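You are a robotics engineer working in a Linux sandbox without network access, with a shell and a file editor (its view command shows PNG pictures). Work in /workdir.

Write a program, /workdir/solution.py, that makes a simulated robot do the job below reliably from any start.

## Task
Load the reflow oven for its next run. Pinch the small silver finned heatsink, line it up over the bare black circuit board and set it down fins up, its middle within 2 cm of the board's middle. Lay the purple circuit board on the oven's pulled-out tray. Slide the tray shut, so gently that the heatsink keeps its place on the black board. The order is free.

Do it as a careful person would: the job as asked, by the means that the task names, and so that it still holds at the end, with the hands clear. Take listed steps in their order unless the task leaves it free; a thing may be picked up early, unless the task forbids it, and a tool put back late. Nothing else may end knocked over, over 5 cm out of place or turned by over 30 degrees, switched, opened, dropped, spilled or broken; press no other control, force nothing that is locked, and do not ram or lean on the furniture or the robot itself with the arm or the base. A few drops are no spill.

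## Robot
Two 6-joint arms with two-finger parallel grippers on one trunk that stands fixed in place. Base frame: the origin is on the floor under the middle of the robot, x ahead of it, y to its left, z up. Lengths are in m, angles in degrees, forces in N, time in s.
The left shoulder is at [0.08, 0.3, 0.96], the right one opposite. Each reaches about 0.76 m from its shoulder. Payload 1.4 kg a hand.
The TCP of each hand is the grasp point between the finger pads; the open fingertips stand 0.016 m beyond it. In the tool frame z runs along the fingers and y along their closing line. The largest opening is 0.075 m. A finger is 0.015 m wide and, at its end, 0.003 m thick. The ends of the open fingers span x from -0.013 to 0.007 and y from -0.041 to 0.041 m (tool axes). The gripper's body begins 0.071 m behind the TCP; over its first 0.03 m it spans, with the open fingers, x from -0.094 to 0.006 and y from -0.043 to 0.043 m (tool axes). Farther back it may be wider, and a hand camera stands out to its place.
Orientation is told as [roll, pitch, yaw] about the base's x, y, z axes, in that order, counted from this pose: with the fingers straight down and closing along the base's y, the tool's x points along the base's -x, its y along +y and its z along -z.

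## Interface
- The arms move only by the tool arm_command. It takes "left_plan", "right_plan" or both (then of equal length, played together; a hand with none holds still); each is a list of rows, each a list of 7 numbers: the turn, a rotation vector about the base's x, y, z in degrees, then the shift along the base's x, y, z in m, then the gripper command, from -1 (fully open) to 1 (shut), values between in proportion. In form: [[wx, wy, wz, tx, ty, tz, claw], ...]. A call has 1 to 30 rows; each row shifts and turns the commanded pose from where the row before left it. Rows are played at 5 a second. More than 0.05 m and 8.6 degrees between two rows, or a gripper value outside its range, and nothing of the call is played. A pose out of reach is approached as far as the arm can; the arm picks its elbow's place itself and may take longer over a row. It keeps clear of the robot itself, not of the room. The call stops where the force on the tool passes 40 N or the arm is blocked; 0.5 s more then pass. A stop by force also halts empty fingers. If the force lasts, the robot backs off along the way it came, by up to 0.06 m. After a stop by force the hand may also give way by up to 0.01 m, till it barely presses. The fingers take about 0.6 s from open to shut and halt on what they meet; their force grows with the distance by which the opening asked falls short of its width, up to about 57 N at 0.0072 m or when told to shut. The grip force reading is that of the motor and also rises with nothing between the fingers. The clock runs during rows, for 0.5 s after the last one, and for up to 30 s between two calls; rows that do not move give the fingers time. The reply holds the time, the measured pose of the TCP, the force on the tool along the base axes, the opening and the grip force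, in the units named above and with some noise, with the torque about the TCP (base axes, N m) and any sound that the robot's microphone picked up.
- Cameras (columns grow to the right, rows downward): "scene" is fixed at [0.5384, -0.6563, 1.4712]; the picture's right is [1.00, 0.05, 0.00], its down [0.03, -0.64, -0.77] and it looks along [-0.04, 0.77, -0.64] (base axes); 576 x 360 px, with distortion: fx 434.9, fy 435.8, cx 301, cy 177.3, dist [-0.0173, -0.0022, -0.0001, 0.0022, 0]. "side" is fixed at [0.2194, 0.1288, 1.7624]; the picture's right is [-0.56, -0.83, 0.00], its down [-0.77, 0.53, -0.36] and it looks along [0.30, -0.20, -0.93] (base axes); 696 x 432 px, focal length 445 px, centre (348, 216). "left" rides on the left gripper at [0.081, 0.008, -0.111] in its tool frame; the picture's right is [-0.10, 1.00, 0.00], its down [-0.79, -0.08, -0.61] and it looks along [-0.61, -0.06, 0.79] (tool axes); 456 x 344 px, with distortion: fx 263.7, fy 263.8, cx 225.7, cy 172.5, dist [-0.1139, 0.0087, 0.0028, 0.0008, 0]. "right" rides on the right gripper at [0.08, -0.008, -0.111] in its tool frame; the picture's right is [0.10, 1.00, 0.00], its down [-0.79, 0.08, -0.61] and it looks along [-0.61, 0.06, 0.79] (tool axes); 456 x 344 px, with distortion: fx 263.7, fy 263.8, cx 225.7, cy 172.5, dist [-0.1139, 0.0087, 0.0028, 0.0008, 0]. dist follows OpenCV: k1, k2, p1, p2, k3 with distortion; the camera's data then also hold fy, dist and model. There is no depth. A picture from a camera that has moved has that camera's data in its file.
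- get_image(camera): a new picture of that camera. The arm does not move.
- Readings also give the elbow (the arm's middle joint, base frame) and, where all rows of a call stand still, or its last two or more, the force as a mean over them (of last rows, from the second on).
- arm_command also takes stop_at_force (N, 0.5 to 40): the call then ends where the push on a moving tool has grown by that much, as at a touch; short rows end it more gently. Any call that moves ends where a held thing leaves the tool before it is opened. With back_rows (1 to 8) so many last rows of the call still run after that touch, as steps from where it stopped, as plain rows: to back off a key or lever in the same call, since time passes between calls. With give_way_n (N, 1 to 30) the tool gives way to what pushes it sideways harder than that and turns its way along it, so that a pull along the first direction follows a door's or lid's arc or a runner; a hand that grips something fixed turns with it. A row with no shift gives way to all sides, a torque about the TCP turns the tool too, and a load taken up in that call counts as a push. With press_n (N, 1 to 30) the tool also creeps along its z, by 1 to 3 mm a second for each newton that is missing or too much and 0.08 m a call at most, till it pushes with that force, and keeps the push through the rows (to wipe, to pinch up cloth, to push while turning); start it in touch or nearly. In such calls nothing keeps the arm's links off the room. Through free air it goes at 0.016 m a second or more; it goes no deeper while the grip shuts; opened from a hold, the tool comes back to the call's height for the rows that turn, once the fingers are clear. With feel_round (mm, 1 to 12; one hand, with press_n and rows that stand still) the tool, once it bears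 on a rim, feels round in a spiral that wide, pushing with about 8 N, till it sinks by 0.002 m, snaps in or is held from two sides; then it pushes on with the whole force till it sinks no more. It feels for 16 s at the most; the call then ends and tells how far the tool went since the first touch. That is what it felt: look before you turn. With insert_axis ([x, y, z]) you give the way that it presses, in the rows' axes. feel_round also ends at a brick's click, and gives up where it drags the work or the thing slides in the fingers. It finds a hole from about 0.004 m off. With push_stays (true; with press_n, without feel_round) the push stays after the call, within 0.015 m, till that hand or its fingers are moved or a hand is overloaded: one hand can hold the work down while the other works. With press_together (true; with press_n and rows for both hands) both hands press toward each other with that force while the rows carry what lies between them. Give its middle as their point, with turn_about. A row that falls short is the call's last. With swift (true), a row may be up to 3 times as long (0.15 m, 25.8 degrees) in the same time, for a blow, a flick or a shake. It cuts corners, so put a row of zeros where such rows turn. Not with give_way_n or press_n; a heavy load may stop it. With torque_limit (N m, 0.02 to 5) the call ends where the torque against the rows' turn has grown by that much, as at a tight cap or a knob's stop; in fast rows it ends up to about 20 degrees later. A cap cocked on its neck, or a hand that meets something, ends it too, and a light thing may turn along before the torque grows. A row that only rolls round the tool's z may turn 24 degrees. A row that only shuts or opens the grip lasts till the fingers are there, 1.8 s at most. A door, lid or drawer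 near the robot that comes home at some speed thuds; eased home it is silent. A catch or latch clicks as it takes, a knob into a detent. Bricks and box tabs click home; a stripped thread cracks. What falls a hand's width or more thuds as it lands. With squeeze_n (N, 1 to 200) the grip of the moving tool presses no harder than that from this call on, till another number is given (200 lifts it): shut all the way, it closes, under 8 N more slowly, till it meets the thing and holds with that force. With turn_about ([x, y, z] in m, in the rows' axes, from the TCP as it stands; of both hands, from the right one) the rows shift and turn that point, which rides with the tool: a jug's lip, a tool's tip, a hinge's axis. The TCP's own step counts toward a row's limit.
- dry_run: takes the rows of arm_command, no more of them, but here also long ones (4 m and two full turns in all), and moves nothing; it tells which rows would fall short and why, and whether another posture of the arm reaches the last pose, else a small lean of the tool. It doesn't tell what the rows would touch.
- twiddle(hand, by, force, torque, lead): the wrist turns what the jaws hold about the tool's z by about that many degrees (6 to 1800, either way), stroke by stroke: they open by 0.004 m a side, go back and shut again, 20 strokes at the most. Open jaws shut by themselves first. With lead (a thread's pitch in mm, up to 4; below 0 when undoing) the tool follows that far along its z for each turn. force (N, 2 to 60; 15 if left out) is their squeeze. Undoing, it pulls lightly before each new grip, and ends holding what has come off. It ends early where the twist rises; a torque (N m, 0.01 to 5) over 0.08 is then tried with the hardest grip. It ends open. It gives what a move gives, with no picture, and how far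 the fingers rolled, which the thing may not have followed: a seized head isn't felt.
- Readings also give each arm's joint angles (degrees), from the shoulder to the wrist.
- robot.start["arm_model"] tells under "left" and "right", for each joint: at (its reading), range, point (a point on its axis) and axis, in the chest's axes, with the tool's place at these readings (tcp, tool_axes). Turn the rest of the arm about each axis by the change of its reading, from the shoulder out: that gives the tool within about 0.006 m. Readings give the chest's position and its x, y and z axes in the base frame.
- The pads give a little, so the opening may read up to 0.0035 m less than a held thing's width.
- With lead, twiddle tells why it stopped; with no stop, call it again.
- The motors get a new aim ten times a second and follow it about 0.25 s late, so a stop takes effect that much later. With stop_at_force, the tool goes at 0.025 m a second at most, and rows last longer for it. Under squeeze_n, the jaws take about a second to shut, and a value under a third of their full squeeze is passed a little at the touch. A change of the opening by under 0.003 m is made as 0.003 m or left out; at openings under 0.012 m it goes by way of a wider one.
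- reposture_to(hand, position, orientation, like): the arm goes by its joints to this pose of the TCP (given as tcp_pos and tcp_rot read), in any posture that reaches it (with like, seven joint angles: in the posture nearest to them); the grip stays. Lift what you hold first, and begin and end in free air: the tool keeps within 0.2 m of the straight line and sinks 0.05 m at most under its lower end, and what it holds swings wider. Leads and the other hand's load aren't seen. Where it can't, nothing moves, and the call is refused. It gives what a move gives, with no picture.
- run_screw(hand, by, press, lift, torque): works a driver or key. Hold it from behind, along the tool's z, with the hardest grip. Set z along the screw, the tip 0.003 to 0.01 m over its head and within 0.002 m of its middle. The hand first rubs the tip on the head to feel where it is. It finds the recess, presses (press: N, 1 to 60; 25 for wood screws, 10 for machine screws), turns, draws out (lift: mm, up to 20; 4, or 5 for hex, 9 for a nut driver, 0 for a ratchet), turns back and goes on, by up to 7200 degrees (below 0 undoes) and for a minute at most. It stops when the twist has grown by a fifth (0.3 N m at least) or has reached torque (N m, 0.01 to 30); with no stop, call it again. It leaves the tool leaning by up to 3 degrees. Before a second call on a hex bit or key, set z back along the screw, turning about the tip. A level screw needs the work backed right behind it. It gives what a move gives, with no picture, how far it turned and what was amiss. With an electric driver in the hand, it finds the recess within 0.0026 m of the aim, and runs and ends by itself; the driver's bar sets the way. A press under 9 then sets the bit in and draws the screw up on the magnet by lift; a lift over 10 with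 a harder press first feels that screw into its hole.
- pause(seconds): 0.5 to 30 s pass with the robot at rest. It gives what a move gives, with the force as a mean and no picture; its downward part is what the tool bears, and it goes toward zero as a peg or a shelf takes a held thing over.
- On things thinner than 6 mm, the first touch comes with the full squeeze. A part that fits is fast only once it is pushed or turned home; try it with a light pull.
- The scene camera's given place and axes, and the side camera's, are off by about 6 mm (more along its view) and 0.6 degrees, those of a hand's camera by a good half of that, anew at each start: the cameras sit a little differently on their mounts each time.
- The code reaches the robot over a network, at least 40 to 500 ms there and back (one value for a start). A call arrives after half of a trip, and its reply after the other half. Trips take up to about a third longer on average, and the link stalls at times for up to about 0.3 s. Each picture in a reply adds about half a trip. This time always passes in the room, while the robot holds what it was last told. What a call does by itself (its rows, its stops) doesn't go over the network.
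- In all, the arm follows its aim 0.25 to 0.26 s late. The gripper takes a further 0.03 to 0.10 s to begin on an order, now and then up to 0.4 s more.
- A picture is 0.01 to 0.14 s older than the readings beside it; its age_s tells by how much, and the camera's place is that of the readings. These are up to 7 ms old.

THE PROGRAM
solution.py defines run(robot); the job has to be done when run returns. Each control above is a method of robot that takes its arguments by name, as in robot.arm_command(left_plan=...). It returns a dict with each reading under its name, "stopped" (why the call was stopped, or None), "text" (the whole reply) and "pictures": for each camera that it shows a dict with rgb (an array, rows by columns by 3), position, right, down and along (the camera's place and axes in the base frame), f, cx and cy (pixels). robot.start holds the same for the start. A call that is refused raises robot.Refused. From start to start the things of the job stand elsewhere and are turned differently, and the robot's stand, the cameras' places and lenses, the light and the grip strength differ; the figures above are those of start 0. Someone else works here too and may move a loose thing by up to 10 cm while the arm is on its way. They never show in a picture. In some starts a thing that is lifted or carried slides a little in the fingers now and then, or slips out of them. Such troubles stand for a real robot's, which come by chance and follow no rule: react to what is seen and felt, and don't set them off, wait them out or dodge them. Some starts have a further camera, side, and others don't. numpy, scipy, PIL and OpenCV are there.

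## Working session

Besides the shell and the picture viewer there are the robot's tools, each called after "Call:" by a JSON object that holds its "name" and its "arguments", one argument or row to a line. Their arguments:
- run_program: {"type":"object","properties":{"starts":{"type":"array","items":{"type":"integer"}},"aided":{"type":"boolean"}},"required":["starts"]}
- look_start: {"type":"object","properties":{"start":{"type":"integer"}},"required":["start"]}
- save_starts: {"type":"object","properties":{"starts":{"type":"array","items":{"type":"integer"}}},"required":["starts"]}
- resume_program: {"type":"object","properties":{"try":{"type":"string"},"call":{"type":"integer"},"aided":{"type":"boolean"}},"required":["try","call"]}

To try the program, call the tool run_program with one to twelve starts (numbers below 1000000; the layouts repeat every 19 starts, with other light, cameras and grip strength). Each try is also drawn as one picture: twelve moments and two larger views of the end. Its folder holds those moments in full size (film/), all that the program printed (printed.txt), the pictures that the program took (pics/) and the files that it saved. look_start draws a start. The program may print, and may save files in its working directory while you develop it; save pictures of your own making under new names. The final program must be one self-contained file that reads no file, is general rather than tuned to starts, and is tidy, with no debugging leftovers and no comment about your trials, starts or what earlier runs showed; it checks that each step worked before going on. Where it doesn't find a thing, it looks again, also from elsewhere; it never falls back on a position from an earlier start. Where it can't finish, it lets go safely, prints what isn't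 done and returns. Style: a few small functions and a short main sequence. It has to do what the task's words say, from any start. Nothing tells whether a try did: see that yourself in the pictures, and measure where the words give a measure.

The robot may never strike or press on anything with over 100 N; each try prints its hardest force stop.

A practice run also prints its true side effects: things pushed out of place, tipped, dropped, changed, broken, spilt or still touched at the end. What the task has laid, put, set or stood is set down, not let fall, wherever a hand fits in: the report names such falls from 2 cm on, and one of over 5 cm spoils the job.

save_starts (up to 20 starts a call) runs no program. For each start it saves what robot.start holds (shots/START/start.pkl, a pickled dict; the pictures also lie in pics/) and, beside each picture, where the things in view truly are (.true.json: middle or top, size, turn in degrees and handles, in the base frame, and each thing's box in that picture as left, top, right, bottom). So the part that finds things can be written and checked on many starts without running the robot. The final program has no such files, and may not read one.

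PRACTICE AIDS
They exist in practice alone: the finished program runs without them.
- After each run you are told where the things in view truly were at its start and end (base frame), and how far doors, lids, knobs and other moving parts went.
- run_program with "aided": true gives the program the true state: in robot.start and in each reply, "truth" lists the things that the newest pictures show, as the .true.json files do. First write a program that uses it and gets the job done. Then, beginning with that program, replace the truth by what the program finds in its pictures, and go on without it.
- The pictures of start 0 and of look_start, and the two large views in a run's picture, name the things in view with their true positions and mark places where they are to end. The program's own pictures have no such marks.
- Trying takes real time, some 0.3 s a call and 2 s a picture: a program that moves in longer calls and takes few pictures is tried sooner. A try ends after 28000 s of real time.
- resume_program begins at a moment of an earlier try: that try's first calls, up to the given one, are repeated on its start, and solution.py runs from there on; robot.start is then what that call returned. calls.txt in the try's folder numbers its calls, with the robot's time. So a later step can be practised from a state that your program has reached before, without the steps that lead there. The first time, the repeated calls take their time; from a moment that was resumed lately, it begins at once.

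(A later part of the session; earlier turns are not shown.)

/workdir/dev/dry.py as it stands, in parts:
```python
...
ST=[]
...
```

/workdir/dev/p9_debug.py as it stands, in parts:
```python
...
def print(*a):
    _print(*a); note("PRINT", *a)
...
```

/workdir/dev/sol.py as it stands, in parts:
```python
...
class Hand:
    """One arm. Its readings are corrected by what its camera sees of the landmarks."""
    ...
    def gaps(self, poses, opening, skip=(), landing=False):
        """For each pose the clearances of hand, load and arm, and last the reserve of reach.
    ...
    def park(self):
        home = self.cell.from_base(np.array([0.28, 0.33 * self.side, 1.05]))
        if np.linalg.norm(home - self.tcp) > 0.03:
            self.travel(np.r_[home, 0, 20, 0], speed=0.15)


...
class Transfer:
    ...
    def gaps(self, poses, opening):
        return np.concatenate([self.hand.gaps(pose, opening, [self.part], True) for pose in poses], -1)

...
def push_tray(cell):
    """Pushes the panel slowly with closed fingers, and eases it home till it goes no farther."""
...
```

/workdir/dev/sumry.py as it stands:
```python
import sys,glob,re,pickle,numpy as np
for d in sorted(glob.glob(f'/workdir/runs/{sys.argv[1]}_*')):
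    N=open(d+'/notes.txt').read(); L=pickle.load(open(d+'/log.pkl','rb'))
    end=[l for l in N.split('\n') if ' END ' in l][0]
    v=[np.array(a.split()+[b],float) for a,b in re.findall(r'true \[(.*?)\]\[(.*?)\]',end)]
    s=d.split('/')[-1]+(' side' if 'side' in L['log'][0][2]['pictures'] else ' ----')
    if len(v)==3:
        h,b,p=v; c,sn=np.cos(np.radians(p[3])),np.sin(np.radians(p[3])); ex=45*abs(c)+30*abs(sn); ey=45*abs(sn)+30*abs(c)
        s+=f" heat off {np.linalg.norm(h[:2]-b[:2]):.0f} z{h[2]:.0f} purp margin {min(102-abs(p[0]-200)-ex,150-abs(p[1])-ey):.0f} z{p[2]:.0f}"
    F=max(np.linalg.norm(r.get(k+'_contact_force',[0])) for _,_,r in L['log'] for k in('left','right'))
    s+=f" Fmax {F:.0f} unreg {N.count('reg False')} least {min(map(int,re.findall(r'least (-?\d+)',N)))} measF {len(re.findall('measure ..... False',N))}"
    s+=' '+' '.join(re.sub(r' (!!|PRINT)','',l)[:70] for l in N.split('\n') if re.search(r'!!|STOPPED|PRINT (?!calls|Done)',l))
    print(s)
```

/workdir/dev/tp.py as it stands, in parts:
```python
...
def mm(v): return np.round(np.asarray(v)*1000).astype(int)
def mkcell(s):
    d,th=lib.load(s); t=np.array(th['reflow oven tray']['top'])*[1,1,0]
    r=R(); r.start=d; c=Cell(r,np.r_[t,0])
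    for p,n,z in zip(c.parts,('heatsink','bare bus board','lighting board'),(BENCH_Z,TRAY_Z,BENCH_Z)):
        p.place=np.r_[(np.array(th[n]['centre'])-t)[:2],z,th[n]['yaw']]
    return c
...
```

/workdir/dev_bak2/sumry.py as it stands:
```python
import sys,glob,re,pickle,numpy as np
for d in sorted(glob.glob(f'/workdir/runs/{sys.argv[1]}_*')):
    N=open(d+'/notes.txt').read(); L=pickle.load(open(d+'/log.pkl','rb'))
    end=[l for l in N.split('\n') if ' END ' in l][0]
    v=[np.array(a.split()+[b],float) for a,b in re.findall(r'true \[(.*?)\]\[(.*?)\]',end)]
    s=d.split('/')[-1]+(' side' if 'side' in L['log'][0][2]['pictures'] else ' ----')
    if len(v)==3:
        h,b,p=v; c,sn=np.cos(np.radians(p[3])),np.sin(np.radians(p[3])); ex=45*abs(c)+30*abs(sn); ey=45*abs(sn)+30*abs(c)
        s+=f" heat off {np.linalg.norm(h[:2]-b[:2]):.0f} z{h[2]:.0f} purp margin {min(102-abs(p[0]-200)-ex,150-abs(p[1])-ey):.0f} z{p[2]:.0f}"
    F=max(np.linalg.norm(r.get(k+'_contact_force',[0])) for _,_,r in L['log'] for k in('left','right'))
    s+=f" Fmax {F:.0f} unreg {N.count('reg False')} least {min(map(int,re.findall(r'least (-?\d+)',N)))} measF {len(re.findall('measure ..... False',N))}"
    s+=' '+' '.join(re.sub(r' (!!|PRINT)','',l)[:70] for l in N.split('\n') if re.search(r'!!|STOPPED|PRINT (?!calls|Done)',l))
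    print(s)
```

Call:
{"name": "run_program", "arguments": {
  "starts": [200,201,202,203,204,205,206,207,208,209],
  "aided": true
}}

```text
start 200: the program ran to its end; ended at 283 s after 203 calls; force stops 0; side effects: none; picture: runs/028_start200/film.png
truly, at the start (base frame, m): heatsink middle [0.556, -0.255, 0.861], turned 103.0 degrees; bare bus board middle [0.601, -0.031, 0.887], turned 129.0 degrees; lighting board middle [0.47, 0.25, 0.857], turned 3.0 degrees; reflow oven tray top [0.59, 0.0, 0.886], turned -90.0 degrees; reflow oven drawer middle [0.545, 0.0, 0.899], slid to 0.2 (shut 0.0, open 0.2); stencil printer lid middle [0.603, 0.42, 0.884], turned to -0.0 degrees (shut 0.0, open 100.0); inspection microscope  switch middle [0.665, -0.312, 0.885], turned to -7.0 degrees (shut -7.0, open 7.0); stencil squeegee middle [0.619, 0.49, 0.913], slid to 0.0 (shut 0.0, open 0.14); reflow oven power switch middle [0.684, -0.12, 1.022], turned to -7.0 degrees (shut -7.0, open 7.0); inspection microscope middle [0.75, -0.38, 1.015], turned -90.0 degrees; reflow oven start button middle [0.686, -0.05, 1.022], slid to -0.0 (shut 0.0, open 0.003); microscope head middle [0.762, -0.38, 1.072], slid to 0.0 (shut 0.0, open 0.03)
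truly, at the end (base frame, m): reflow oven drawer middle [0.745, 0.0, 0.899], slid to 0.0 (shut 0.0, open 0.2); stencil printer lid middle [0.603, 0.42, 0.884], turned to -0.0 degrees (shut 0.0, open 100.0); stencil squeegee middle [0.619, 0.49, 0.913], slid to 0.0 (shut 0.0, open 0.14); crimper lever middle [0.553, -0.65, 1.033], turned to -38.0 degrees (shut -38.0, open 2.0); inspection microscope  switch middle [0.665, -0.312, 0.885], turned to -7.0 degrees (shut -7.0, open 7.0); inspection microscope save button middle [0.655, -0.44, 0.883], slid to -0.0 (shut 0.0, open 0.003)
truly, parts that move: reflow oven drawer slides from 0 (shut) to 200 (open) mm: 200 at the start, -0 to 200 on the way, 0 at the end; stencil printer lid turns from 0 (shut) to 100 (open) degrees: -0 at the start, -0 to -0 on the way, -0 at the end; inspection microscope  switch turns from -7 (shut) to 7 (open) degrees: -7 at the start, -7 to -7 on the way, -7 at the end; stencil squeegee slides from 0 (shut) to 140 (open) mm: 0 at the start, 0 to 0 on the way, 0 at the end; reflow oven power switch turns from -7 (shut) to 7 (open) degrees: -7 at the start, -7 to -7 on the way, -7 at the end; reflow oven start button slides from 0 (shut) to 3 (open) mm: -0 at the start, -0 to -0 on the way, -0 at the end; microscope head slides from 0 (shut) to 30 (open) mm: 0 at the start, 0 to 0 on the way, 0 at the end; inspection microscope save button slides from 0 (shut) to 3 (open) mm: -0 at the start, -0 to -0 on the way, -0 at the end
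Done: the tray is loaded and shut.
calls 204 cpu 26

start 201: the program ran to its end; ended at 359 s after 214 calls; force stops 0; side effects: none; picture: runs/028_start201/film.png
truly, at the start (base frame, m): heatsink middle [0.549, -0.414, 0.861], turned 106.0 degrees; bare bus board middle [0.625, -0.15, 0.887], turned -168.0 degrees; lighting board middle [0.608, 0.201, 0.857], turned 154.0 degrees; reflow oven tray top [0.64, -0.05, 0.886], turned -90.0 degrees; reflow oven drawer middle [0.595, -0.05, 0.899], slid to 0.2 (shut 0.0, open 0.2); stencil printer lid middle [0.653, 0.37, 0.884], turned to -0.0 degrees (shut 0.0, open 100.0); stencil squeegee middle [0.669, 0.44, 0.913], slid to 0.0 (shut 0.0, open 0.14); crimper lever middle [0.603, -0.7, 1.033], turned to -38.0 degrees (shut -38.0, open 2.0); inspection microscope save button middle [0.705, -0.49, 0.883], slid to -0.0 (shut 0.0, open 0.003)
truly, at the end (base frame, m): reflow oven drawer middle [0.795, -0.05, 0.899], slid to 0.0 (shut 0.0, open 0.2); stencil printer lid middle [0.653, 0.37, 0.884], turned to -0.0 degrees (shut 0.0, open 100.0); stencil squeegee middle [0.669, 0.44, 0.913], slid to 0.0 (shut 0.0, open 0.14)
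truly, parts that move: reflow oven drawer slides from 0 (shut) to 200 (open) mm: 200 at the start, -0 to 200 on the way, 0 at the end; stencil printer lid turns from 0 (shut) to 100 (open) degrees: -0 at the start, -0 to -0 on the way, -0 at the end; stencil squeegee slides from 0 (shut) to 140 (open) mm: 0 at the start, 0 to 0 on the way, 0 at the end; crimper lever turns from -38 (shut) to 2 (open) degrees: -38 at the start, -38 to -38 on the way, -38 at the end; inspection microscope save button slides from 0 (shut) to 3 (open) mm: -0 at the start, -0 to -0 on the way, -0 at the end; inspection microscope  switch turns from -7 (shut) to 7 (open) degrees: -7 at the start, -7 to -7 on the way, -7 at the end; reflow oven start button slides from 0 (shut) to 3 (open) mm: -0 at the start, -0 to -0 on the way, -0 at the end; reflow oven power switch turns from -7 (shut) to 7 (open) degrees: -7 at the start, -7 to -7 on the way, -7 at the end
Done: the tray is loaded and shut.
calls 215 cpu 26

start 202: the program ran to its end; ended at 374 s after 245 calls; force stops 0; side effects: none; picture: runs/028_start202/film.png
truly, at the start (base frame, m): heatsink middle [0.458, -0.236, 0.861], turned -23.0 degrees; bare bus board middle [0.636, -0.014, 0.887], turned 101.0 degrees; lighting board middle [0.57, 0.345, 0.857], turned -48.0 degrees; reflow oven tray top [0.59, 0.1, 0.886], turned -90.0 degrees; reflow oven drawer middle [0.545, 0.1, 0.899], slid to 0.2 (shut 0.0, open 0.2); inspection microscope save button middle [0.655, -0.34, 0.883], slid to -0.0 (shut 0.0, open 0.003); inspection microscope  switch middle [0.665, -0.212, 0.885], turned to -7.0 degrees (shut -7.0, open 7.0); crimper lever middle [0.553, -0.55, 1.033], turned to -38.0 degrees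 (shut -38.0, open 2.0); stencil printer lid middle [0.603, 0.52, 0.884], turned to -0.0 degrees (shut 0.0, open 100.0); inspection microscope middle [0.75, -0.28, 1.015], turned -90.0 degrees; microscope head middle [0.762, -0.28, 1.072], slid to 0.0 (shut 0.0, open 0.03); stencil squeegee middle [0.619, 0.59, 0.913], slid to 0.0 (shut 0.0, open 0.14); reflow oven power switch middle [0.684, -0.02, 1.022], turned to -7.0 degrees (shut -7.0, open 7.0)
truly, at the end (base frame, m): reflow oven drawer middle [0.745, 0.1, 0.899], slid to 0.0 (shut 0.0, open 0.2); crimper lever middle [0.553, -0.55, 1.033], turned to -38.0 degrees (shut -38.0, open 2.0); stencil printer lid middle [0.603, 0.52, 0.884], turned to -0.0 degrees (shut 0.0, open 100.0); inspection microscope save button middle [0.655, -0.34, 0.883], slid to -0.0 (shut 0.0, open 0.003); inspection microscope  switch middle [0.665, -0.212, 0.885], turned to -7.0 degrees (shut -7.0, open 7.0)
truly, parts that move: reflow oven drawer slides from 0 (shut) to 200 (open) mm: 200 at the start, -0 to 200 on the way, 0 at the end; inspection microscope save button slides from 0 (shut) to 3 (open) mm: -0 at the start, -0 to -0 on the way, -0 at the end; inspection microscope  switch turns from -7 (shut) to 7 (open) degrees: -7 at the start, -7 to -7 on the way, -7 at the end; crimper lever turns from -38 (shut) to 2 (open) degrees: -38 at the start, -38 to -38 on the way, -38 at the end; stencil printer lid turns from 0 (shut) to 100 (open) degrees: -0 at the start, -0 to -0 on the way, -0 at the end; microscope head slides from 0 (shut) to 30 (open) mm: 0 at the start, 0 to 0 on the way, 0 at the end; stencil squeegee slides from 0 (shut) to 140 (open) mm: 0 at the start, 0 to 0 on the way, 0 at the end; reflow oven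 power switch turns from -7 (shut) to 7 (open) degrees: -7 at the start, -7 to -7 on the way, -7 at the end
Looking again: the heatsink is not where it seemed to be.
Done: the tray is loaded and shut.
calls 246 cpu 39

start 203: the program ran to its end; ended at 328 s after 236 calls; force stops 0; side effects: none; picture: runs/028_start203/film.png
truly, at the start (base frame, m): heatsink middle [0.513, -0.324, 0.861], turned -30.0 degrees; bare bus board middle [0.677, 0.024, 0.887], turned -117.0 degrees; lighting board middle [0.604, 0.242, 0.857], turned -59.0 degrees; reflow oven tray top [0.64, 0.05, 0.886], turned -90.0 degrees; reflow oven drawer middle [0.595, 0.05, 0.899], slid to 0.2 (shut 0.0, open 0.2); stencil printer lid middle [0.653, 0.47, 0.884], turned to -0.0 degrees (shut 0.0, open 100.0); crimper lever middle [0.603, -0.6, 1.033], turned to -38.0 degrees (shut -38.0, open 2.0); stencil squeegee middle [0.669, 0.54, 0.913], slid to 0.0 (shut 0.0, open 0.14); inspection microscope save button middle [0.705, -0.39, 0.883], slid to -0.0 (shut 0.0, open 0.003); silicone mat middle [0.57, -0.88, 0.852], turned -90.0 degrees
truly, at the end (base frame, m): reflow oven drawer middle [0.795, 0.05, 0.899], slid to 0.0 (shut 0.0, open 0.2); crimper lever middle [0.603, -0.6, 1.033], turned to -38.0 degrees (shut -38.0, open 2.0); stencil printer lid middle [0.653, 0.47, 0.884], turned to -0.0 degrees (shut 0.0, open 100.0)
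truly, parts that move: reflow oven drawer slides from 0 (shut) to 200 (open) mm: 200 at the start, -0 to 200 on the way, 0 at the end; stencil printer lid turns from 0 (shut) to 100 (open) degrees: -0 at the start, -0 to -0 on the way, -0 at the end; crimper lever turns from -38 (shut) to 2 (open) degrees: -38 at the start, -38 to -38 on the way, -38 at the end; stencil squeegee slides from 0 (shut) to 140 (open) mm: 0 at the start, 0 to 0 on the way, 0 at the end; inspection microscope save button slides from 0 (shut) to 3 (open) mm: -0 at the start, -0 to -0 on the way, -0 at the end; inspection microscope  switch turns from -7 (shut) to 7 (open) degrees: -7 at the start, -7 to -7 on the way, -7 at the end; reflow oven start button slides from 0 (shut) to 3 (open) mm: -0 at the start, -0 to -0 on the way, -0 at the end; reflow oven power switch turns from -7 (shut) to 7 (open) degrees: -7 at the start, -7 to -7 on the way, -7 at the end
Done: the tray is loaded and shut.
calls 237 cpu 29

start 204: the program ran to its end; ended at 413 s after 242 calls; force stops 0; side effects: none; picture: runs/028_start204/film.png
truly, at the start (base frame, m): heatsink middle [0.561, -0.361, 0.861], turned -53.0 degrees; bare bus board middle [0.604, -0.112, 0.887], turned 96.0 degrees; lighting board middle [0.479, 0.372, 0.857], turned -171.0 degrees; reflow oven tray top [0.64, 0.0, 0.886], turned -90.0 degrees; reflow oven drawer middle [0.595, 0.0, 0.899], slid to 0.2 (shut 0.0, open 0.2); stencil printer lid middle [0.653, 0.42, 0.884], turned to -0.0 degrees (shut 0.0, open 100.0); stencil squeegee middle [0.669, 0.49, 0.913], slid to 0.0 (shut 0.0, open 0.14); crimper lever middle [0.603, -0.65, 1.033], turned to -38.0 degrees (shut -38.0, open 2.0); inspection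 microscope save button middle [0.705, -0.44, 0.883], slid to -0.0 (shut 0.0, open 0.003)
truly, at the end (base frame, m): reflow oven drawer middle [0.795, 0.0, 0.899], slid to 0.0 (shut 0.0, open 0.2); stencil printer lid middle [0.653, 0.42, 0.884], turned to -0.0 degrees (shut 0.0, open 100.0); stencil squeegee middle [0.669, 0.49, 0.913], slid to 0.0 (shut 0.0, open 0.14)
truly, parts that move: reflow oven drawer slides from 0 (shut) to 200 (open) mm: 200 at the start, -0 to 200 on the way, 0 at the end; stencil printer lid turns from 0 (shut) to 100 (open) degrees: -0 at the start, -0 to -0 on the way, -0 at the end; stencil squeegee slides from 0 (shut) to 140 (open) mm: 0 at the start, 0 to 0 on the way, 0 at the end; crimper lever turns from -38 (shut) to 2 (open) degrees: -38 at the start, -38 to -38 on the way, -38 at the end; inspection microscope save button slides from 0 (shut) to 3 (open) mm: -0 at the start, -0 to -0 on the way, -0 at the end; inspection microscope  switch turns from -7 (shut) to 7 (open) degrees: -7 at the start, -7 to -7 on the way, -7 at the end; reflow oven power switch turns from -7 (shut) to 7 (open) degrees: -7 at the start, -7 to -7 on the way, -7 at the end; microscope head slides from 0 (shut) to 30 (open) mm: 0 at the start, 0 to 0 on the way, 0 at the end
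Done: the tray is loaded and shut.
calls 243 cpu 30

start 205: the program ran to its end; ended at 357 s after 250 calls; force stops 0; side effects: none; picture: runs/028_start205/film.png
truly, at the start (base frame, m): heatsink middle [0.486, -0.289, 0.861], turned 70.0 degrees; bare bus board middle [0.622, 0.044, 0.887], turned -78.0 degrees; lighting board middle [0.424, 0.201, 0.857], turned 62.0 degrees; reflow oven tray top [0.59, 0.05, 0.886], turned -90.0 degrees; reflow oven drawer middle [0.545, 0.05, 0.899], slid to 0.2 (shut 0.0, open 0.2); stencil printer lid middle [0.603, 0.47, 0.884], turned to -0.0 degrees (shut 0.0, open 100.0); stencil squeegee middle [0.619, 0.54, 0.913], slid to 0.0 (shut 0.0, open 0.14); crimper lever middle [0.553, -0.6, 1.033], turned to -38.0 degrees (shut -38.0, open 2.0); inspection microscope save button middle [0.655, -0.39, 0.883], slid to -0.0 (shut 0.0, open 0.003); reflow oven start button middle [0.686, 0.0, 1.022], slid to -0.0 (shut 0.0, open 0.003); inspection microscope  switch middle [0.665, -0.262, 0.885], turned to -7.0 degrees (shut -7.0, open 7.0)
truly, at the end (base frame, m): reflow oven drawer middle [0.745, 0.05, 0.899], slid to 0.0 (shut 0.0, open 0.2); stencil printer lid middle [0.603, 0.47, 0.884], turned to -0.0 degrees (shut 0.0, open 100.0); crimper lever middle [0.553, -0.6, 1.033], turned to -38.0 degrees (shut -38.0, open 2.0); stencil squeegee middle [0.619, 0.54, 0.913], slid to 0.0 (shut 0.0, open 0.14); inspection microscope save button middle [0.655, -0.39, 0.883], slid to -0.0 (shut 0.0, open 0.003); inspection microscope  switch middle [0.665, -0.262, 0.885], turned to -7.0 degrees (shut -7.0, open 7.0)
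truly, parts that move: reflow oven drawer slides from 0 (shut) to 200 (open) mm: 200 at the start, -0 to 200 on the way, 0 at the end; stencil printer lid turns from 0 (shut) to 100 (open) degrees: -0 at the start, -0 to -0 on the way, -0 at the end; stencil squeegee slides from 0 (shut) to 140 (open) mm: 0 at the start, 0 to 0 on the way, 0 at the end; crimper lever turns from -38 (shut) to 2 (open) degrees: -38 at the start, -38 to -38 on the way, -38 at the end; inspection microscope save button slides from 0 (shut) to 3 (open) mm: -0 at the start, -0 to -0 on the way, -0 at the end; reflow oven start button slides from 0 (shut) to 3 (open) mm: -0 at the start, -0 to -0 on the way, -0 at the end; inspection microscope  switch turns from -7 (shut) to 7 (open) degrees: -7 at the start, -7 to -7 on the way, -7 at the end; reflow oven power switch turns from -7 (shut) to 7 (open) degrees: -7 at the start, -7 to -7 on the way, -7 at the end
Done: the tray is loaded and shut.
calls 251 cpu 36

start 206: the program ran to its end; ended at 380 s after 247 calls; force stops 0; side effects: none; picture: runs/028_start206/film.png
truly, at the start (base frame, m): heatsink middle [0.461, -0.176, 0.861], turned 149.0 degrees; bare bus board middle [0.511, 0.115, 0.887], turned -132.0 degrees; lighting board middle [0.492, 0.362, 0.857], turned 135.0 degrees; reflow oven tray top [0.54, 0.15, 0.886], turned -90.0 degrees; reflow oven drawer middle [0.495, 0.15, 0.899], slid to 0.2 (shut 0.0, open 0.2); inspection microscope  switch middle [0.615, -0.162, 0.885], turned to -7.0 degrees (shut -7.0, open 7.0); crimper lever middle [0.503, -0.5, 1.033], turned to -38.0 degrees (shut -38.0, open 2.0); inspection microscope middle [0.7, -0.23, 1.015], turned -90.0 degrees; stencil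 printer lid middle [0.553, 0.57, 0.884], turned to -0.0 degrees (shut 0.0, open 100.0); microscope head middle [0.712, -0.23, 1.072], slid to 0.0 (shut 0.0, open 0.03); reflow oven start button middle [0.636, 0.1, 1.022], slid to -0.0 (shut 0.0, open 0.003); microscope focus dial middle [0.8, -0.258, 0.99], turned to 0.1 degrees (shut 0.0, open 180.0); stencil squeegee middle [0.569, 0.64, 0.913], slid to 0.0 (shut 0.0, open 0.14); reflow oven power switch middle [0.634, 0.03, 1.022], turned to -7.0 degrees (shut -7.0, open 7.0)
truly, at the end (base frame, m): heatsink middle [0.515, 0.115, 0.899], turned -92.0 degrees; bare bus board middle [0.513, 0.116, 0.887], turned -132.0 degrees; lighting board middle [0.571, 0.223, 0.893], turned 117.0 degrees; reflow oven tray top [0.54, 0.15, 0.886], turned -90.0 degrees; reflow oven drawer middle [0.495, 0.15, 0.899], slid to 0.1996 (shut 0.0, open 0.2); crimper lever middle [0.503, -0.5, 1.033], turned to -38.0 degrees (shut -38.0, open 2.0); inspection microscope save button middle [0.605, -0.29, 0.883], slid to -0.0 (shut 0.0, open 0.003); stencil printer lid middle [0.553, 0.57, 0.884], turned to -0.0 degrees (shut 0.0, open 100.0); inspection microscope  switch middle [0.615, -0.162, 0.885], turned to -7.0 degrees (shut -7.0, open 7.0); reflow oven start button middle [0.636, 0.1, 1.022], slid to -0.0 (shut 0.0, open 0.003); stencil squeegee middle [0.569, 0.64, 0.913], slid to 0.0 (shut 0.0, open 0.14); microscope head middle [0.712, -0.23, 1.072], slid to 0.0 (shut 0.0, open 0.03)
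truly, parts that move: reflow oven drawer slides from 0 (shut) to 200 (open) mm: 200 at the start, 199.6 to 200 on the way, 199.6 at the end; inspection microscope  switch turns from -7 (shut) to 7 (open) degrees: -7 at the start, -7 to -7 on the way, -7 at the end; crimper lever turns from -38 (shut) to 2 (open) degrees: -38 at the start, -38 to -38 on the way, -38 at the end; stencil printer lid turns from 0 (shut) to 100 (open) degrees: -0 at the start, -0 to -0 on the way, -0 at the end; microscope head slides from 0 (shut) to 30 (open) mm: 0 at the start, 0 to 0 on the way, 0 at the end; reflow oven start button slides from 0 (shut) to 3 (open) mm: -0 at the start, -0 to -0 on the way, -0 at the end; microscope focus dial turns from 0 (shut) to 180 (open) degrees: 0.1 at the start, 0.1 to 0.1 on the way, 0.1 at the end; stencil squeegee slides from 0 (shut) to 140 (open) mm: 0 at the start, 0 to 0 on the way, 0 at the end
Looking again: the fingers did not get down beside the purple board.
Trying again: no clear way for the left hand.
Trying again: no clear way for the left hand.
Trying again: no clear way for the left hand.
Trying again: no clear way for the left hand.
Not done: the tray is not shut.
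calls 248 cpu 47

start 207: the program ran to its end; ended at 384 s after 243 calls; force stops 0; side effects: none; picture: runs/028_start207/film.png
truly, at the start (base frame, m): heatsink middle [0.37, -0.155, 0.861], turned -123.0 degrees; bare bus board middle [0.556, 0.098, 0.887], turned 11.0 degrees; lighting board middle [0.448, 0.368, 0.857], turned -113.0 degrees; reflow oven tray top [0.54, 0.15, 0.886], turned -90.0 degrees; reflow oven drawer middle [0.495, 0.15, 0.899], slid to 0.2 (shut 0.0, open 0.2); inspection microscope save button middle [0.605, -0.29, 0.883], slid to -0.0 (shut 0.0, open 0.003); inspection microscope  switch middle [0.615, -0.162, 0.885], turned to -7.0 degrees (shut -7.0, open 7.0); crimper lever middle [0.503, -0.5, 1.033], turned to -38.0 degrees (shut -38.0, open 2.0); inspection microscope middle [0.7, -0.23, 1.015], turned -90.0 degrees; stencil printer lid middle [0.553, 0.57, 0.884], turned to -0.0 degrees (shut 0.0, open 100.0); microscope head middle [0.712, -0.23, 1.072], slid to 0.0 (shut 0.0, open 0.03); reflow oven start button middle [0.636, 0.1, 1.022], slid to -0.0 (shut 0.0, open 0.003); microscope focus dial middle [0.8, -0.258, 0.99], turned to 0.1 degrees (shut 0.0, open 180.0); reflow oven power switch middle [0.634, 0.03, 1.022], turned to -7.0 degrees (shut -7.0, open 7.0); stencil squeegee middle [0.569, 0.64, 0.913], slid to 0.0 (shut 0.0, open 0.14)
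truly, at the end (base frame, m): reflow oven drawer middle [0.695, 0.15, 0.899], slid to 0.0 (shut 0.0, open 0.2); crimper lever middle [0.503, -0.5, 1.033], turned to -38.0 degrees (shut -38.0, open 2.0); inspection microscope save button middle [0.605, -0.29, 0.883], slid to -0.0 (shut 0.0, open 0.003); stencil printer lid middle [0.553, 0.57, 0.884], turned to -0.0 degrees (shut 0.0, open 100.0); inspection microscope  switch middle [0.615, -0.162, 0.885], turned to -7.0 degrees (shut -7.0, open 7.0); reflow oven start button middle [0.636, 0.1, 1.022], slid to -0.0 (shut 0.0, open 0.003); microscope head middle [0.712, -0.23, 1.072], slid to 0.0 (shut 0.0, open 0.03); stencil squeegee middle [0.569, 0.64, 0.913], slid to 0.0 (shut 0.0, open 0.14)
truly, parts that move: reflow oven drawer slides from 0 (shut) to 200 (open) mm: 200 at the start, -0 to 200 on the way, 0 at the end; inspection microscope save button slides from 0 (shut) to 3 (open) mm: -0 at the start, -0 to -0 on the way, -0 at the end; inspection microscope  switch turns from -7 (shut) to 7 (open) degrees: -7 at the start, -7 to -7 on the way, -7 at the end; crimper lever turns from -38 (shut) to 2 (open) degrees: -38 at the start, -38 to -38 on the way, -38 at the end; stencil printer lid turns from 0 (shut) to 100 (open) degrees: -0 at the start, -0 to -0 on the way, -0 at the end; microscope head slides from 0 (shut) to 30 (open) mm: 0 at the start, 0 to 0 on the way, 0 at the end; reflow oven start button slides from 0 (shut) to 3 (open) mm: -0 at the start, -0 to -0 on the way, -0 at the end; microscope focus dial turns from 0 (shut) to 180 (open) degrees: 0.1 at the start, 0.1 to 0.1 on the way, 0.1 at the end
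Looking again: the purple board is not where it seemed to be.
Trying again: no clear way for the left hand.
Done: the tray is loaded and shut.
calls 244 cpu 41

start 208: the program ran to its end; ended at 294 s after 219 calls; force stops 0; side effects: none; picture: runs/028_start208/film.png
truly, at the start (base frame, m): heatsink middle [0.558, -0.192, 0.861], turned 97.0 degrees; bare bus board middle [0.582, -0.026, 0.887], turned -154.0 degrees; lighting board middle [0.42, 0.102, 0.857], turned 109.0 degrees; reflow oven tray top [0.59, 0.0, 0.886], turned -90.0 degrees; reflow oven drawer middle [0.545, 0.0, 0.899], slid to 0.2 (shut 0.0, open 0.2); stencil printer lid middle [0.603, 0.42, 0.884], turned to -0.0 degrees (shut 0.0, open 100.0); inspection microscope  switch middle [0.665, -0.312, 0.885], turned to -7.0 degrees (shut -7.0, open 7.0); inspection microscope save button middle [0.655, -0.44, 0.883], slid to -0.0 (shut 0.0, open 0.003); stencil squeegee middle [0.619, 0.49, 0.913], slid to 0.0 (shut 0.0, open 0.14); reflow oven power switch middle [0.684, -0.12, 1.022], turned to -7.0 degrees (shut -7.0, open 7.0); inspection microscope middle [0.75, -0.38, 1.015], turned -90.0 degrees; reflow oven start button middle [0.686, -0.05, 1.022], slid to -0.0 (shut 0.0, open 0.003); crimper lever middle [0.553, -0.65, 1.033], turned to -38.0 degrees (shut -38.0, open 2.0); microscope head middle [0.762, -0.38, 1.072], slid to 0.0 (shut 0.0, open 0.03)
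truly, at the end (base frame, m): reflow oven drawer middle [0.745, 0.0, 0.899], slid to 0.0 (shut 0.0, open 0.2); stencil printer lid middle [0.603, 0.42, 0.884], turned to -0.0 degrees (shut 0.0, open 100.0); stencil squeegee middle [0.619, 0.49, 0.913], slid to 0.0 (shut 0.0, open 0.14); inspection microscope  switch middle [0.665, -0.312, 0.885], turned to -7.0 degrees (shut -7.0, open 7.0); inspection microscope save button middle [0.655, -0.44, 0.883], slid to -0.0 (shut 0.0, open 0.003); crimper lever middle [0.553, -0.65, 1.033], turned to -38.0 degrees (shut -38.0, open 2.0)
truly, parts that move: reflow oven drawer slides from 0 (shut) to 200 (open) mm: 200 at the start, -0 to 200 on the way, 0 at the end; stencil printer lid turns from 0 (shut) to 100 (open) degrees: -0 at the start, -0 to -0 on the way, -0 at the end; inspection microscope  switch turns from -7 (shut) to 7 (open) degrees: -7 at the start, -7 to -7 on the way, -7 at the end; inspection microscope save button slides from 0 (shut) to 3 (open) mm: -0 at the start, -0 to -0 on the way, -0 at the end; stencil squeegee slides from 0 (shut) to 140 (open) mm: 0 at the start, 0 to 0 on the way, 0 at the end; reflow oven power switch turns from -7 (shut) to 7 (open) degrees: -7 at the start, -7 to -7 on the way, -7 at the end; reflow oven start button slides from 0 (shut) to 3 (open) mm: -0 at the start, -0 to -0 on the way, -0 at the end; crimper lever turns from -38 (shut) to 2 (open) degrees: -38 at the start, -38 to -38 on the way, -38 at the end
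Done: the tray is loaded and shut.
calls 220 cpu 27

start 209: the program ran to its end; ended at 413 s after 292 calls; force stops 0; side effects: none; picture: runs/028_start209/film.png
truly, at the start (base frame, m): heatsink middle [0.617, -0.248, 0.861], turned 110.0 degrees; bare bus board middle [0.683, -0.096, 0.887], turned 153.0 degrees; lighting board middle [0.479, 0.145, 0.857], turned -171.0 degrees; reflow oven tray top [0.64, -0.05, 0.886], turned -90.0 degrees; reflow oven drawer middle [0.595, -0.05, 0.899], slid to 0.2 (shut 0.0, open 0.2); stencil printer lid middle [0.653, 0.37, 0.884], turned to -0.0 degrees (shut 0.0, open 100.0); stencil squeegee middle [0.669, 0.44, 0.913], slid to 0.0 (shut 0.0, open 0.14); inspection microscope  switch middle [0.715, -0.362, 0.885], turned to -7.0 degrees (shut -7.0, open 7.0); inspection microscope save button middle [0.705, -0.49, 0.883], slid to -0.0 (shut 0.0, open 0.003); reflow oven power switch middle [0.734, -0.17, 1.022], turned to -7.0 degrees (shut -7.0, open 7.0); reflow oven start button middle [0.736, -0.1, 1.022], slid to -0.0 (shut 0.0, open 0.003); inspection microscope middle [0.8, -0.43, 1.015], turned -90.0 degrees
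truly, at the end (base frame, m): reflow oven drawer middle [0.795, -0.05, 0.899], slid to 0.0 (shut 0.0, open 0.2); stencil printer lid middle [0.653, 0.37, 0.884], turned to -0.0 degrees (shut 0.0, open 100.0); stencil squeegee middle [0.669, 0.44, 0.913], slid to 0.0 (shut 0.0, open 0.14)
truly, parts that move: reflow oven drawer slides from 0 (shut) to 200 (open) mm: 200 at the start, -0 to 200 on the way, 0 at the end; stencil printer lid turns from 0 (shut) to 100 (open) degrees: -0 at the start, -0 to -0 on the way, -0 at the end; stencil squeegee slides from 0 (shut) to 140 (open) mm: 0 at the start, 0 to 0 on the way, 0 at the end; inspection microscope  switch turns from -7 (shut) to 7 (open) degrees: -7 at the start, -7 to -7 on the way, -7 at the end; inspection microscope save button slides from 0 (shut) to 3 (open) mm: -0 at the start, -0 to -0 on the way, -0 at the end; reflow oven power switch turns from -7 (shut) to 7 (open) degrees: -7 at the start, -7 to -7 on the way, -7 at the end; reflow oven start button slides from 0 (shut) to 3 (open) mm: -0 at the start, -0 to -0 on the way, -0 at the end; microscope head slides from 0 (shut) to 30 (open) mm: 0 at the start, 0 to 0 on the way, 0 at the end
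Looking again: the left arm was stopped: stopped in row 1 (left hand): the held thing left the tool; the commanded pose is now the measured one.
While putting it back: the purple board slipped out of the fingers.
Done: the tray is loaded and shut.
calls 293 cpu 37
```

```bash
cd /workdir/dev && python sumry.py 028; cd ../runs; grep -v "^\[[0-9]*\]   \(search\)" 028_start206/notes.txt | cut -c1-160 | tail -32; echo; grep -v "^\[[0-9]*\]   \(search\)" 028_start207/notes.txt | cut -c1-160 | tail -24
```

```text
028_start200 side heat off 8 z899 purp margin 26 z893 Fmax 24 unreg 0 least 13 measF 1 
028_start201 side heat off 0 z899 purp margin 17 z893 Fmax 25 unreg 0 least 16 measF 2 [200] heard thud
028_start202 side heat off 3 z899 purp margin 45 z893 Fmax 24 unreg 0 least 15 measF 5 [96] Looking again: the heatsink is not where it seemed to be. [228] heard thud
028_start203 side heat off 3 z899 purp margin 29 z893 Fmax 27 unreg 0 least 8 measF 3 
028_start204 side heat off 5 z899 purp margin 28 z893 Fmax 28 unreg 0 least 7 measF 2 [228] heard thud
028_start205 side heat off 1 z899 purp margin 30 z893 Fmax 26 unreg 0 least 9 measF 2 
028_start206 side heat off 2 z899 purp margin -114 z893 Fmax 15 unreg 0 least 8 measF 2 [32] Looking again: the fingers did not get down beside the purple boa [213] Trying again: no clear way for the left hand. [226] Trying again: no clear way for the left hand. [234] Trying again: no clear way for the left hand. [241] Trying again: no clear way for the left hand. [248] Not done: the tray is not shut.
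028_start207 side heat off 6 z899 purp margin 29 z893 Fmax 12 unreg 0 least 10 measF 4 [28] Looking again: the purple board is not where it seemed to be. [183] Trying again: no clear way for the left hand.
028_start208 side heat off 5 z899 purp margin 32 z893 Fmax 22 unreg 0 least 9 measF 1 [206] heard thud
028_start209 side heat off 8 z899 purp margin 25 z893 Fmax 24 unreg 0 least 6 measF 1 [69] STOPPED stopped in row 1 (left hand): the held thing left the too [69] Looking again: the left arm was stopped: stopped in row 1 (left h [69] While putting it back: the purple board slipped out of the finger [279] heard thud
[178]   measure black True q0.79 dep18 d19 moved [ 1  4 -4] [ 0.2 -0. ] [-31 -34 886][-133] true [-29 -35 887][-132]
[184] creep right (0, 0, -1) off [ 0  0 -2][0 0 0] wound 0
[188] creep right (0, 0, -1) off [ 3  3 12][ 0  1 -1] wound 8
[189] lower right [-26 -48 910][89 55  1] off [ 2  2 -2][0 0 0]
[190] opening right 60 -> 60
[192] creep right (0, 0, 1) off [-2 -1  2][0 0 1] wound 0
[196] opening right 75 -> 75
[205] travel right [-259 -478 1050][ 0 20  0] off [-3 -1 -4][-1  0  0] least 15
[206]   reg True 238 / 393 chi0 [0 0 0] [-0. -0. -0.] sd [0.6 0.9 0.9]
[207]   reg True 152 / 270 chi4 [ 6 -5  4] [2.9 1.7 1.5] sd [0.6 1.7 1.4]
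[212] travel left [-39 -14 978][-19  21   0] off [0 1 3][1 0 0] least 42
[213]   reg True 213 / 327 chi2 [3 3 5] [ 0.1 -0.   0.2] sd [0.3 0.9 0.5]
[213]   measure heats True q1.00 dep47 d20 moved [ 1 -1 -4] [ 0.7 -1.2] [-24 -34 888][88] true [-25 -35 899][-92]
[213] PRINT Trying again: no clear way for the left hand.
[222] travel left [-252  182 1050][ 0 20  0] off [-2  0  0][1 1 0] least 12
[223]   reg True 231 / 393 chi1 [-3 -3 -3] [ 0.3 -0.   0. ] sd [0.6 1.  1. ]
[224]   reg True 154 / 270 chi0 [0 0 0] [0. 0. 0.] sd [0.6 1.4 1.2]
[226] PRINT Trying again: no clear way for the left hand.
[230] travel left [-252  182 1050][ 0 20  0] off [ 1 -1  0][0 1 0] least 57
[231]   reg True 250 / 375 chi0 [0 1 0] [0.  0.  0.2] sd [0.6 0.9 0.9]
[232]   reg True 152 / 270 chi0 [0 0 0] [ 0.  0. -0.] sd [0.6 1.4 1.2]
[234] PRINT Trying again: no clear way for the left hand.
[237] travel left [-252  182 1050][ 0 20  0] off [ 0 -1  1][0 0 0] least 57
[238]   reg True 250 / 372 chi0 [0 0 0] [-0. -0. -0.] sd [0.6 0.9 1. ]
[239]   reg True 153 / 270 chi0 [0 0 0] [ 0. -0.  0.] sd [0.6 1.4 1.2]
[241] PRINT Trying again: no clear way for the left hand.
[244] travel left [-252  182 1050][ 0 20  0] off [0 0 1][0 0 0] least 57
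[245]   reg True 252 / 371 chi0 [0 0 0] [-0. -0.  0.] sd [0.6 0.9 1. ]
[246]   reg True 153 / 270 chi0 [0 0 0] [-0. -0.  0.] sd [0.6 1.4 1.2]
[248] PRINT Not done: the tray is not shut.
[248] END heats true [-25 -35 899][-92] black true [-27 -34 887][-132] purpl true [ 31  73 893][117]
[248] PRINT calls 248 cpu 47

[167] creep right (0, 0, 1) off [-2 -1  3][ 0 -1  0] wound 0
[169] opening right 75 -> 74
[175] travel right [-253 -483 1050][ 0 20  0] off [-5 -1 -2][0 0 0] least 25
[176]   reg True 220 / 376 chi0 [0 0 0] [-0. -0. -0.] sd [0.6 0.9 1. ]
[177]   reg True 175 / 270 chi7 [-3 13  5] [3.1 0.  1.4] sd [0.7 1.8 1.5]
[182] travel left [-21 -27 984][-25  34   0] off [6 0 4][0 1 0] least 46
[183]   reg True 184 / 289 chi4 [-5 -1  7] [-1.1  0.7  0.3] sd [0.6 1.4 0.9]
[183]   measure heats True q0.95 dep36 d22 moved [ 2 -2 -4] [-1.1  0. ] [ 22 -48 888][56] true [ 22 -50 899][-124]
[183] PRINT Trying again: no clear way for the left hand.
[189] travel left [-262  177 1050][ 0 20  0] off [-4  0 -3][ 0 -1  0] least 28
[190]   reg True 220 / 374 chi2 [ 4  3 -4] [ 0.9 -0.4 -0.3] sd [0.6 1.  1.1]
[191]   reg True 178 / 270 chi0 [0 1 0] [-0. -0.  0.] sd [0.6 1.5 1.3]
[196] travel left [-175   97  952][-2 75  0] off [2 0 3][ 0  0 -1] least 39
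[197]   reg True 213 / 328 chi8 [-8  0  6] [-2.6 -0.5  0.1] sd [1.1 0.9 0.4]
[198] opening left 0 -> 0
[221] creep left (1, 0, 0) off [ 0  4 -1][ 1 -1  0] wound 0
[230] creep left (1, 0, 0) off [-58   2 -17][ 0 -4  0] wound 7
[235] creep left (-1, 0, 0) off [-1  1  1][0 0 0] wound 0
[240] travel left [-262  177 1050][ 0 20  0] off [-4  0 -4][0 0 0] least 45
[241]   reg True 185 / 287 chi5 [12  2 -1] [ 1.5  2.2 -0.6] sd [0.5 1.7 2.3]
[242]   reg True 181 / 274 chi0 [ 0  1 -1] [-0.2 -0.  -0.1] sd [0.6 1.5 1.6]
[244] PRINT Done: the tray is loaded and shut.
[244] END heats true [222 -50 899][-124] black true [216 -52 887][11] purpl true [177  80 893][-170]
[244] PRINT calls 244 cpu 41
```

```bash
cd /workdir/dev && cat tp.py | head -30; cat push.py; cat replay.py
```

```text
import lib, sys, time
from sol import *
from multiprocessing import Pool
np.set_printoptions(suppress=True,linewidth=200,precision=3)
class R: pass
def mm(v): return np.round(np.asarray(v)*1000).astype(int)
def mkcell(s):
    d,th=lib.load(s); t=np.array(th['reflow oven tray']['top'])*[1,1,0]
    r=R(); r.start=d; c=Cell(r,np.r_[t,0])
    for p,n,z in zip(c.parts,('heatsink','bare bus board','lighting board'),(BENCH_Z,TRAY_Z,BENCH_Z)):
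        p.place=np.r_[(np.array(th[n]['centre'])-t)[:2],z,th[n]['yaw']]
    return c
def vp(h,pts,near):
    p,c=viewpoint(h,pts,near); ax=tool_axes(p); e=p[:3]+ax@EYE; t=pts.mean(0); d=np.linalg.norm(t-e)
    return f"z{p[2]*1e3:.0f} dep{np.degrees(np.arcsin((e[2]-t[2])/d)):.0f} d{d*100:.0f} hid{hidden(pts,e,h.cell.fixtures()).mean():.1f} g{mm(h.gaps(p,h.opening).min())} c{c:.1f}"
def one(s):
    c=mkcell(s); out=[]
    for p in (c.purple,c.heatsink):
        try:
            t=choose_transfer(c,p); S=t.settings; h=t.hand
            a=vp(h,p.points(p.place),t.pick_poses(S)[1])
            sq=t.pick_poses(S*np.r_[0,np.ones(9)])[0]; h.load=(p.points(p.place)-sq[:3])@tool_axes(sq); h.opening=t.grip.width
            b=vp(h,c.black.points(c.black.place),t.put_poses(S)[1]); h.load=NO_LOAD; h.opening=.075
            out.append(f"{s} {p.name[:4]} {h.name[0]} {'base' if t.base else 'free'} h{t.grip.heading} off{S[1]*1e3:.0f} pit{S[2]:.0f} {mm(S[4:6])} yaw{S[6]:.0f} cost{t.cost:.1f} {mm(t.gaps(t.pick_poses(S),t.grip.opening).min())} {mm(t.gaps(t.put_poses(S),t.grip.release).min())} | {a} | {b}")
            p.place=t.places(S)
        except Setback as e: out.append(f'{s} {e}')
    return "\n".join(out)
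if __name__=='__main__':
    with Pool(2) as P: print("\n".join(P.map(one,list(map(int,sys.argv[1:])) or range(19))))
from show import *
import sys
np.set_printoptions(suppress=True,precision=1,linewidth=200)
for r in sys.argv[1:]:
    L=loadrun(r); print(r); on=False
    rows=[]
    for i,(n,kw,rep) in enumerate(L['log']):
        if n!='arm_command': continue
        if kw.get('squeeze_n')==10: on=True
        if on and 'left_plan' in kw:
            d=[t['now'] for t in rep.get('truth') or [] if t['name']=='reflow oven drawer']
            P=np.array(kw['left_plan'])
            rows.append(f"{i+1} t{rep['t']:.1f} n{len(P)} cmd{P[:,3:6].sum(0)*1e3} tcp{(np.array(rep['left_tcp_pos'])-L['origin'][0])*1e3} F{np.array(rep['left_contact_force'])} {d} {rep.get('heard','')}")
    print("\n".join(rows[19:36]))
import lib, sys, pickle, glob, importlib, numpy as np
np.set_printoptions(suppress=True,linewidth=200,precision=3)
class Stop(BaseException): pass
class Fake:
    class Refused(Exception): pass
    def __init__(s,L,hook): s.log=L['log']; s.i=1; s.start=s.log[0][2]; s.hook=hook
    def __getattr__(s,n):
        def call(**kw):
            s.hook(s.i)       # state after call number s.i
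            m,k,r=s.log[s.i]; assert m==n,(s.i,m,n); s.i+=1; return r
        return call
def replay(run,mod,hook):
    S=importlib.import_module(mod); L=pickle.load(open(f'/workdir/runs/{run}/log.pkl','rb')); C=[]
    f=S.find_cell
    def g(r): C.append(f(r)); return C[0]
    S.find_cell=g
    try: S.run(Fake(L,lambda i: hook(S,C[0] if C else None,i,L)))
    except Stop: pass
def nearest(S,cell,hand,skip=()):
    g=hand.gaps(hand.pose,hand.opening,skip)[:-1]; balls=S.hand_balls(hand.side,hand.opening)
    out=[]
    for k in np.argsort(g)[:3]:
        if k<len(balls): out.append(f'{g[k]*1000:.0f} ball{np.round(balls[k]*1000).astype(int)}@{np.round((hand.tcp+hand.axes@balls[k,:3])*1000).astype(int)}')
        else: out.append(f'{g[k]*1000:.0f} #{k-len(g)}')
    return ' | '.join(out)
if __name__=='__main__':
    run,mod,h=sys.argv[1:4]; R=[tuple(map(int,a.split('-'))) for a in sys.argv[4:]]
    def hook(S,cell,i,L):
        if any(a<=i<=b for a,b in R):
            hand=cell.hands[h=='r']; skip=[p for p in cell.parts if len(hand.load) and p is not cell.black]
            print(i,np.round(hand.pose*[1000,1000,1000,1,1,1]).astype(int),np.round(L['log'][i-1][2].get(hand.name+'_contact_force',[0,0,0])).astype(int),nearest(S,cell,hand,skip))
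        if i>R[-1][1]: raise Stop
    replay(run,mod,hook)
```

```bash
cd /workdir/dev && cat > pt.py <<'E'
import lib, sys, time
import sol
from sol import *
import dry
from dry import setpose, ST, N
from tp import mkcell, mm
from multiprocessing import Pool
class Done(Exception): pass
def look(h): raise Done
Hand.look=look
G=[]
_bring=sol.bring
def bring(h,p): G.append(p); _bring(h,p)
sol.bring=bring
def one(s):
    out=[]
    for k in range(4):
        c=mkcell(s); h=c.hands[0]
        rng=np.random.default_rng(k+10*s); h.twist=Rotation.from_rotvec(rng.normal(0,.035,3)).as_matrix(); h.shift=rng.normal(0,.006,3)
        for hh in c.hands: hh.park()
        for p in c.parts: p.place=None
        N[0]=0
        try: sol.push_tray(c)
        except Done: r='ok'
        except Setback as e: r='FAIL'
        g=h.gaps(G[-1],.075); g0=h.gaps(G[-1],0)
        out.append(f"{r} r{N[0]} {mm(G[-1][:3])}{G[-1][3:5].round()} g{mm(g[:-1].min())} res{mm(g[-1])}")
    return f"{s} {c.origin[:2]} "+' | '.join(out)
if __name__=='__main__':
    with Pool(2) as P: print("\n".join(P.map(one,list(map(int,sys.argv[1:])) or range(19))))
E
python pt.py
```

```text
0 [ 0.64 -0.05] ok r0 [-175  102  951][-5. 78.] g35 res21 | ok r0 [-175  103  951][-6. 78.] g35 res22 | ok r0 [-175  104  951][-6. 79.] g36 res25 | ok r0 [-175  103  951][-6. 78.] g36 res24
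1 [0.54 0.15] ok r0 [-175   93  952][-1. 75.] g35 res-3 | FAIL r2 [-175   97  953][-3. 73.] g36 res-5 | FAIL r2 [-175   91  952][ 0. 74.] g35 res-4 | ok r0 [-175   98  952][-3. 76.] g35 res-1
2 [0.59 0.  ] ok r0 [-175  100  951][-4. 78.] g35 res9 | ok r0 [-175   99  951][-4. 78.] g35 res10 | ok r0 [-175  101  951][-5. 78.] g35 res15 | ok r0 [-175  101  951][-4. 78.] g35 res13
3 [0.59 0.  ] ok r0 [-175   99  951][-4. 78.] g35 res9 | ok r0 [-175  101  951][-5. 78.] g35 res11 | ok r0 [-175   99  951][-4. 78.] g35 res10 | ok r0 [-175   99  951][-4. 78.] g35 res9
4 [0.49 0.1 ] ok r0 [-175   87  952][ 4. 75.] g12 res0 | ok r0 [-175   82  952][ 9. 75.] g14 res-1 | ok r0 [-175   91  952][ 4. 75.] g14 res-2 | ok r0 [-175   82  952][10. 75.] g14 res-2
5 [ 0.59 -0.05] ok r0 [-175  101  951][-5. 78.] g35 res19 | ok r0 [-175  101  951][-5. 78.] g35 res17 | ok r0 [-175  101  951][-5. 78.] g35 res17 | ok r0 [-175  101  951][-5. 78.] g35 res16
6 [0.59 0.  ] ok r0 [-175  101  951][-5. 78.] g35 res10 | ok r0 [-175  100  951][-4. 78.] g35 res11 | ok r0 [-175  100  951][-4. 78.] g35 res13 | ok r0 [-175   99  951][-4. 78.] g35 res10
7 [0.59 0.05] ok r0 [-175   98  951][-4. 78.] g35 res8 | ok r0 [-175   98  951][-3. 78.] g35 res5 | ok r0 [-175  100  951][-4. 78.] g35 res7 | ok r0 [-175   99  951][-4. 78.] g35 res6
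8 [ 0.54 -0.05] ok r0 [-175   97  951][-4. 78.] g35 res12 | ok r0 [-175   99  951][-4. 78.] g35 res13 | ok r0 [-175   98  951][-4. 78.] g35 res10 | ok r0 [-175  100  951][-4. 78.] g35 res12
9 [ 0.59 -0.05] ok r0 [-175  100  951][-5. 78.] g35 res16 | ok r0 [-175  102  951][-5. 78.] g35 res17 | ok r0 [-175  103  951][-5. 78.] g35 res20 | ok r0 [-175  101  951][-5. 78.] g35 res16
10 [0.59 0.  ] ok r0 [-175   99  951][-4. 78.] g35 res9 | ok r0 [-175  100  951][-4. 78.] g35 res12 | ok r0 [-175   99  951][-4. 78.] g35 res8 | ok r0 [-175  100  951][-5. 78.] g35 res13
11 [ 0.64 -0.05] ok r0 [-175  102  951][-5. 78.] g35 res20 | ok r0 [-175  103  951][-5. 78.] g35 res23 | ok r0 [-175  102  951][-5. 78.] g35 res20 | ok r0 [-175  103  951][-6. 78.] g36 res23
12 [0.59 0.1 ] ok r0 [-175   98  951][-3. 78.] g35 res3 | ok r0 [-175   98  951][-3. 78.] g35 res4 | ok r0 [-175   98  951][-4. 77.] g35 res2 | ok r0 [-175   98  951][-4. 77.] g35 res2
13 [0.64 0.05] ok r0 [-175  101  951][-5. 78.] g35 res10 | ok r0 [-175  101  951][-5. 78.] g35 res12 | ok r0 [-175  102  951][-5. 78.] g35 res14 | ok r0 [-175  101  951][-5. 78.] g35 res14
14 [0.64 0.  ] ok r0 [-175  101  951][-5. 78.] g35 res13 | ok r0 [-175  101  951][-5. 78.] g35 res16 | ok r0 [-175  101  951][-5. 78.] g35 res19 | ok r0 [-175  101  951][-5. 78.] g35 res14
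15 [0.59 0.05] ok r0 [-175   97  951][-3. 78.] g35 res4 | ok r0 [-175   98  951][-4. 78.] g35 res6 | ok r0 [-175   98  951][-3. 78.] g35 res6 | ok r0 [-175   98  951][-3. 78.] g35 res5
16 [0.54 0.15] ok r0 [-175   94  952][-2. 75.] g35 res-3 | FAIL r2 [-175   97  953][-3. 73.] g36 res-5 | FAIL r2 [-175   94  952][-1. 75.] g35 res-4 | FAIL r2 [-175   95  953][10. 72.] g35 res-4
17 [0.54 0.15] FAIL r2 [-175   83  952][ 8. 74.] g35 res-4 | FAIL r2 [-175   91  952][ 0. 75.] g35 res-4 | ok r0 [-175   97  952][-4. 76.] g36 res-2 | FAIL r2 [-175   98  952][-3. 75.] g36 res-4
18 [0.59 0.  ] ok r0 [-175  100  951][-4. 78.] g35 res11 | ok r0 [-175  100  951][-4. 78.] g35 res14 | ok r0 [-175   98  951][-4. 78.] g35 res8 | ok r0 [-175   99  951][-4. 78.] g35 res9
```

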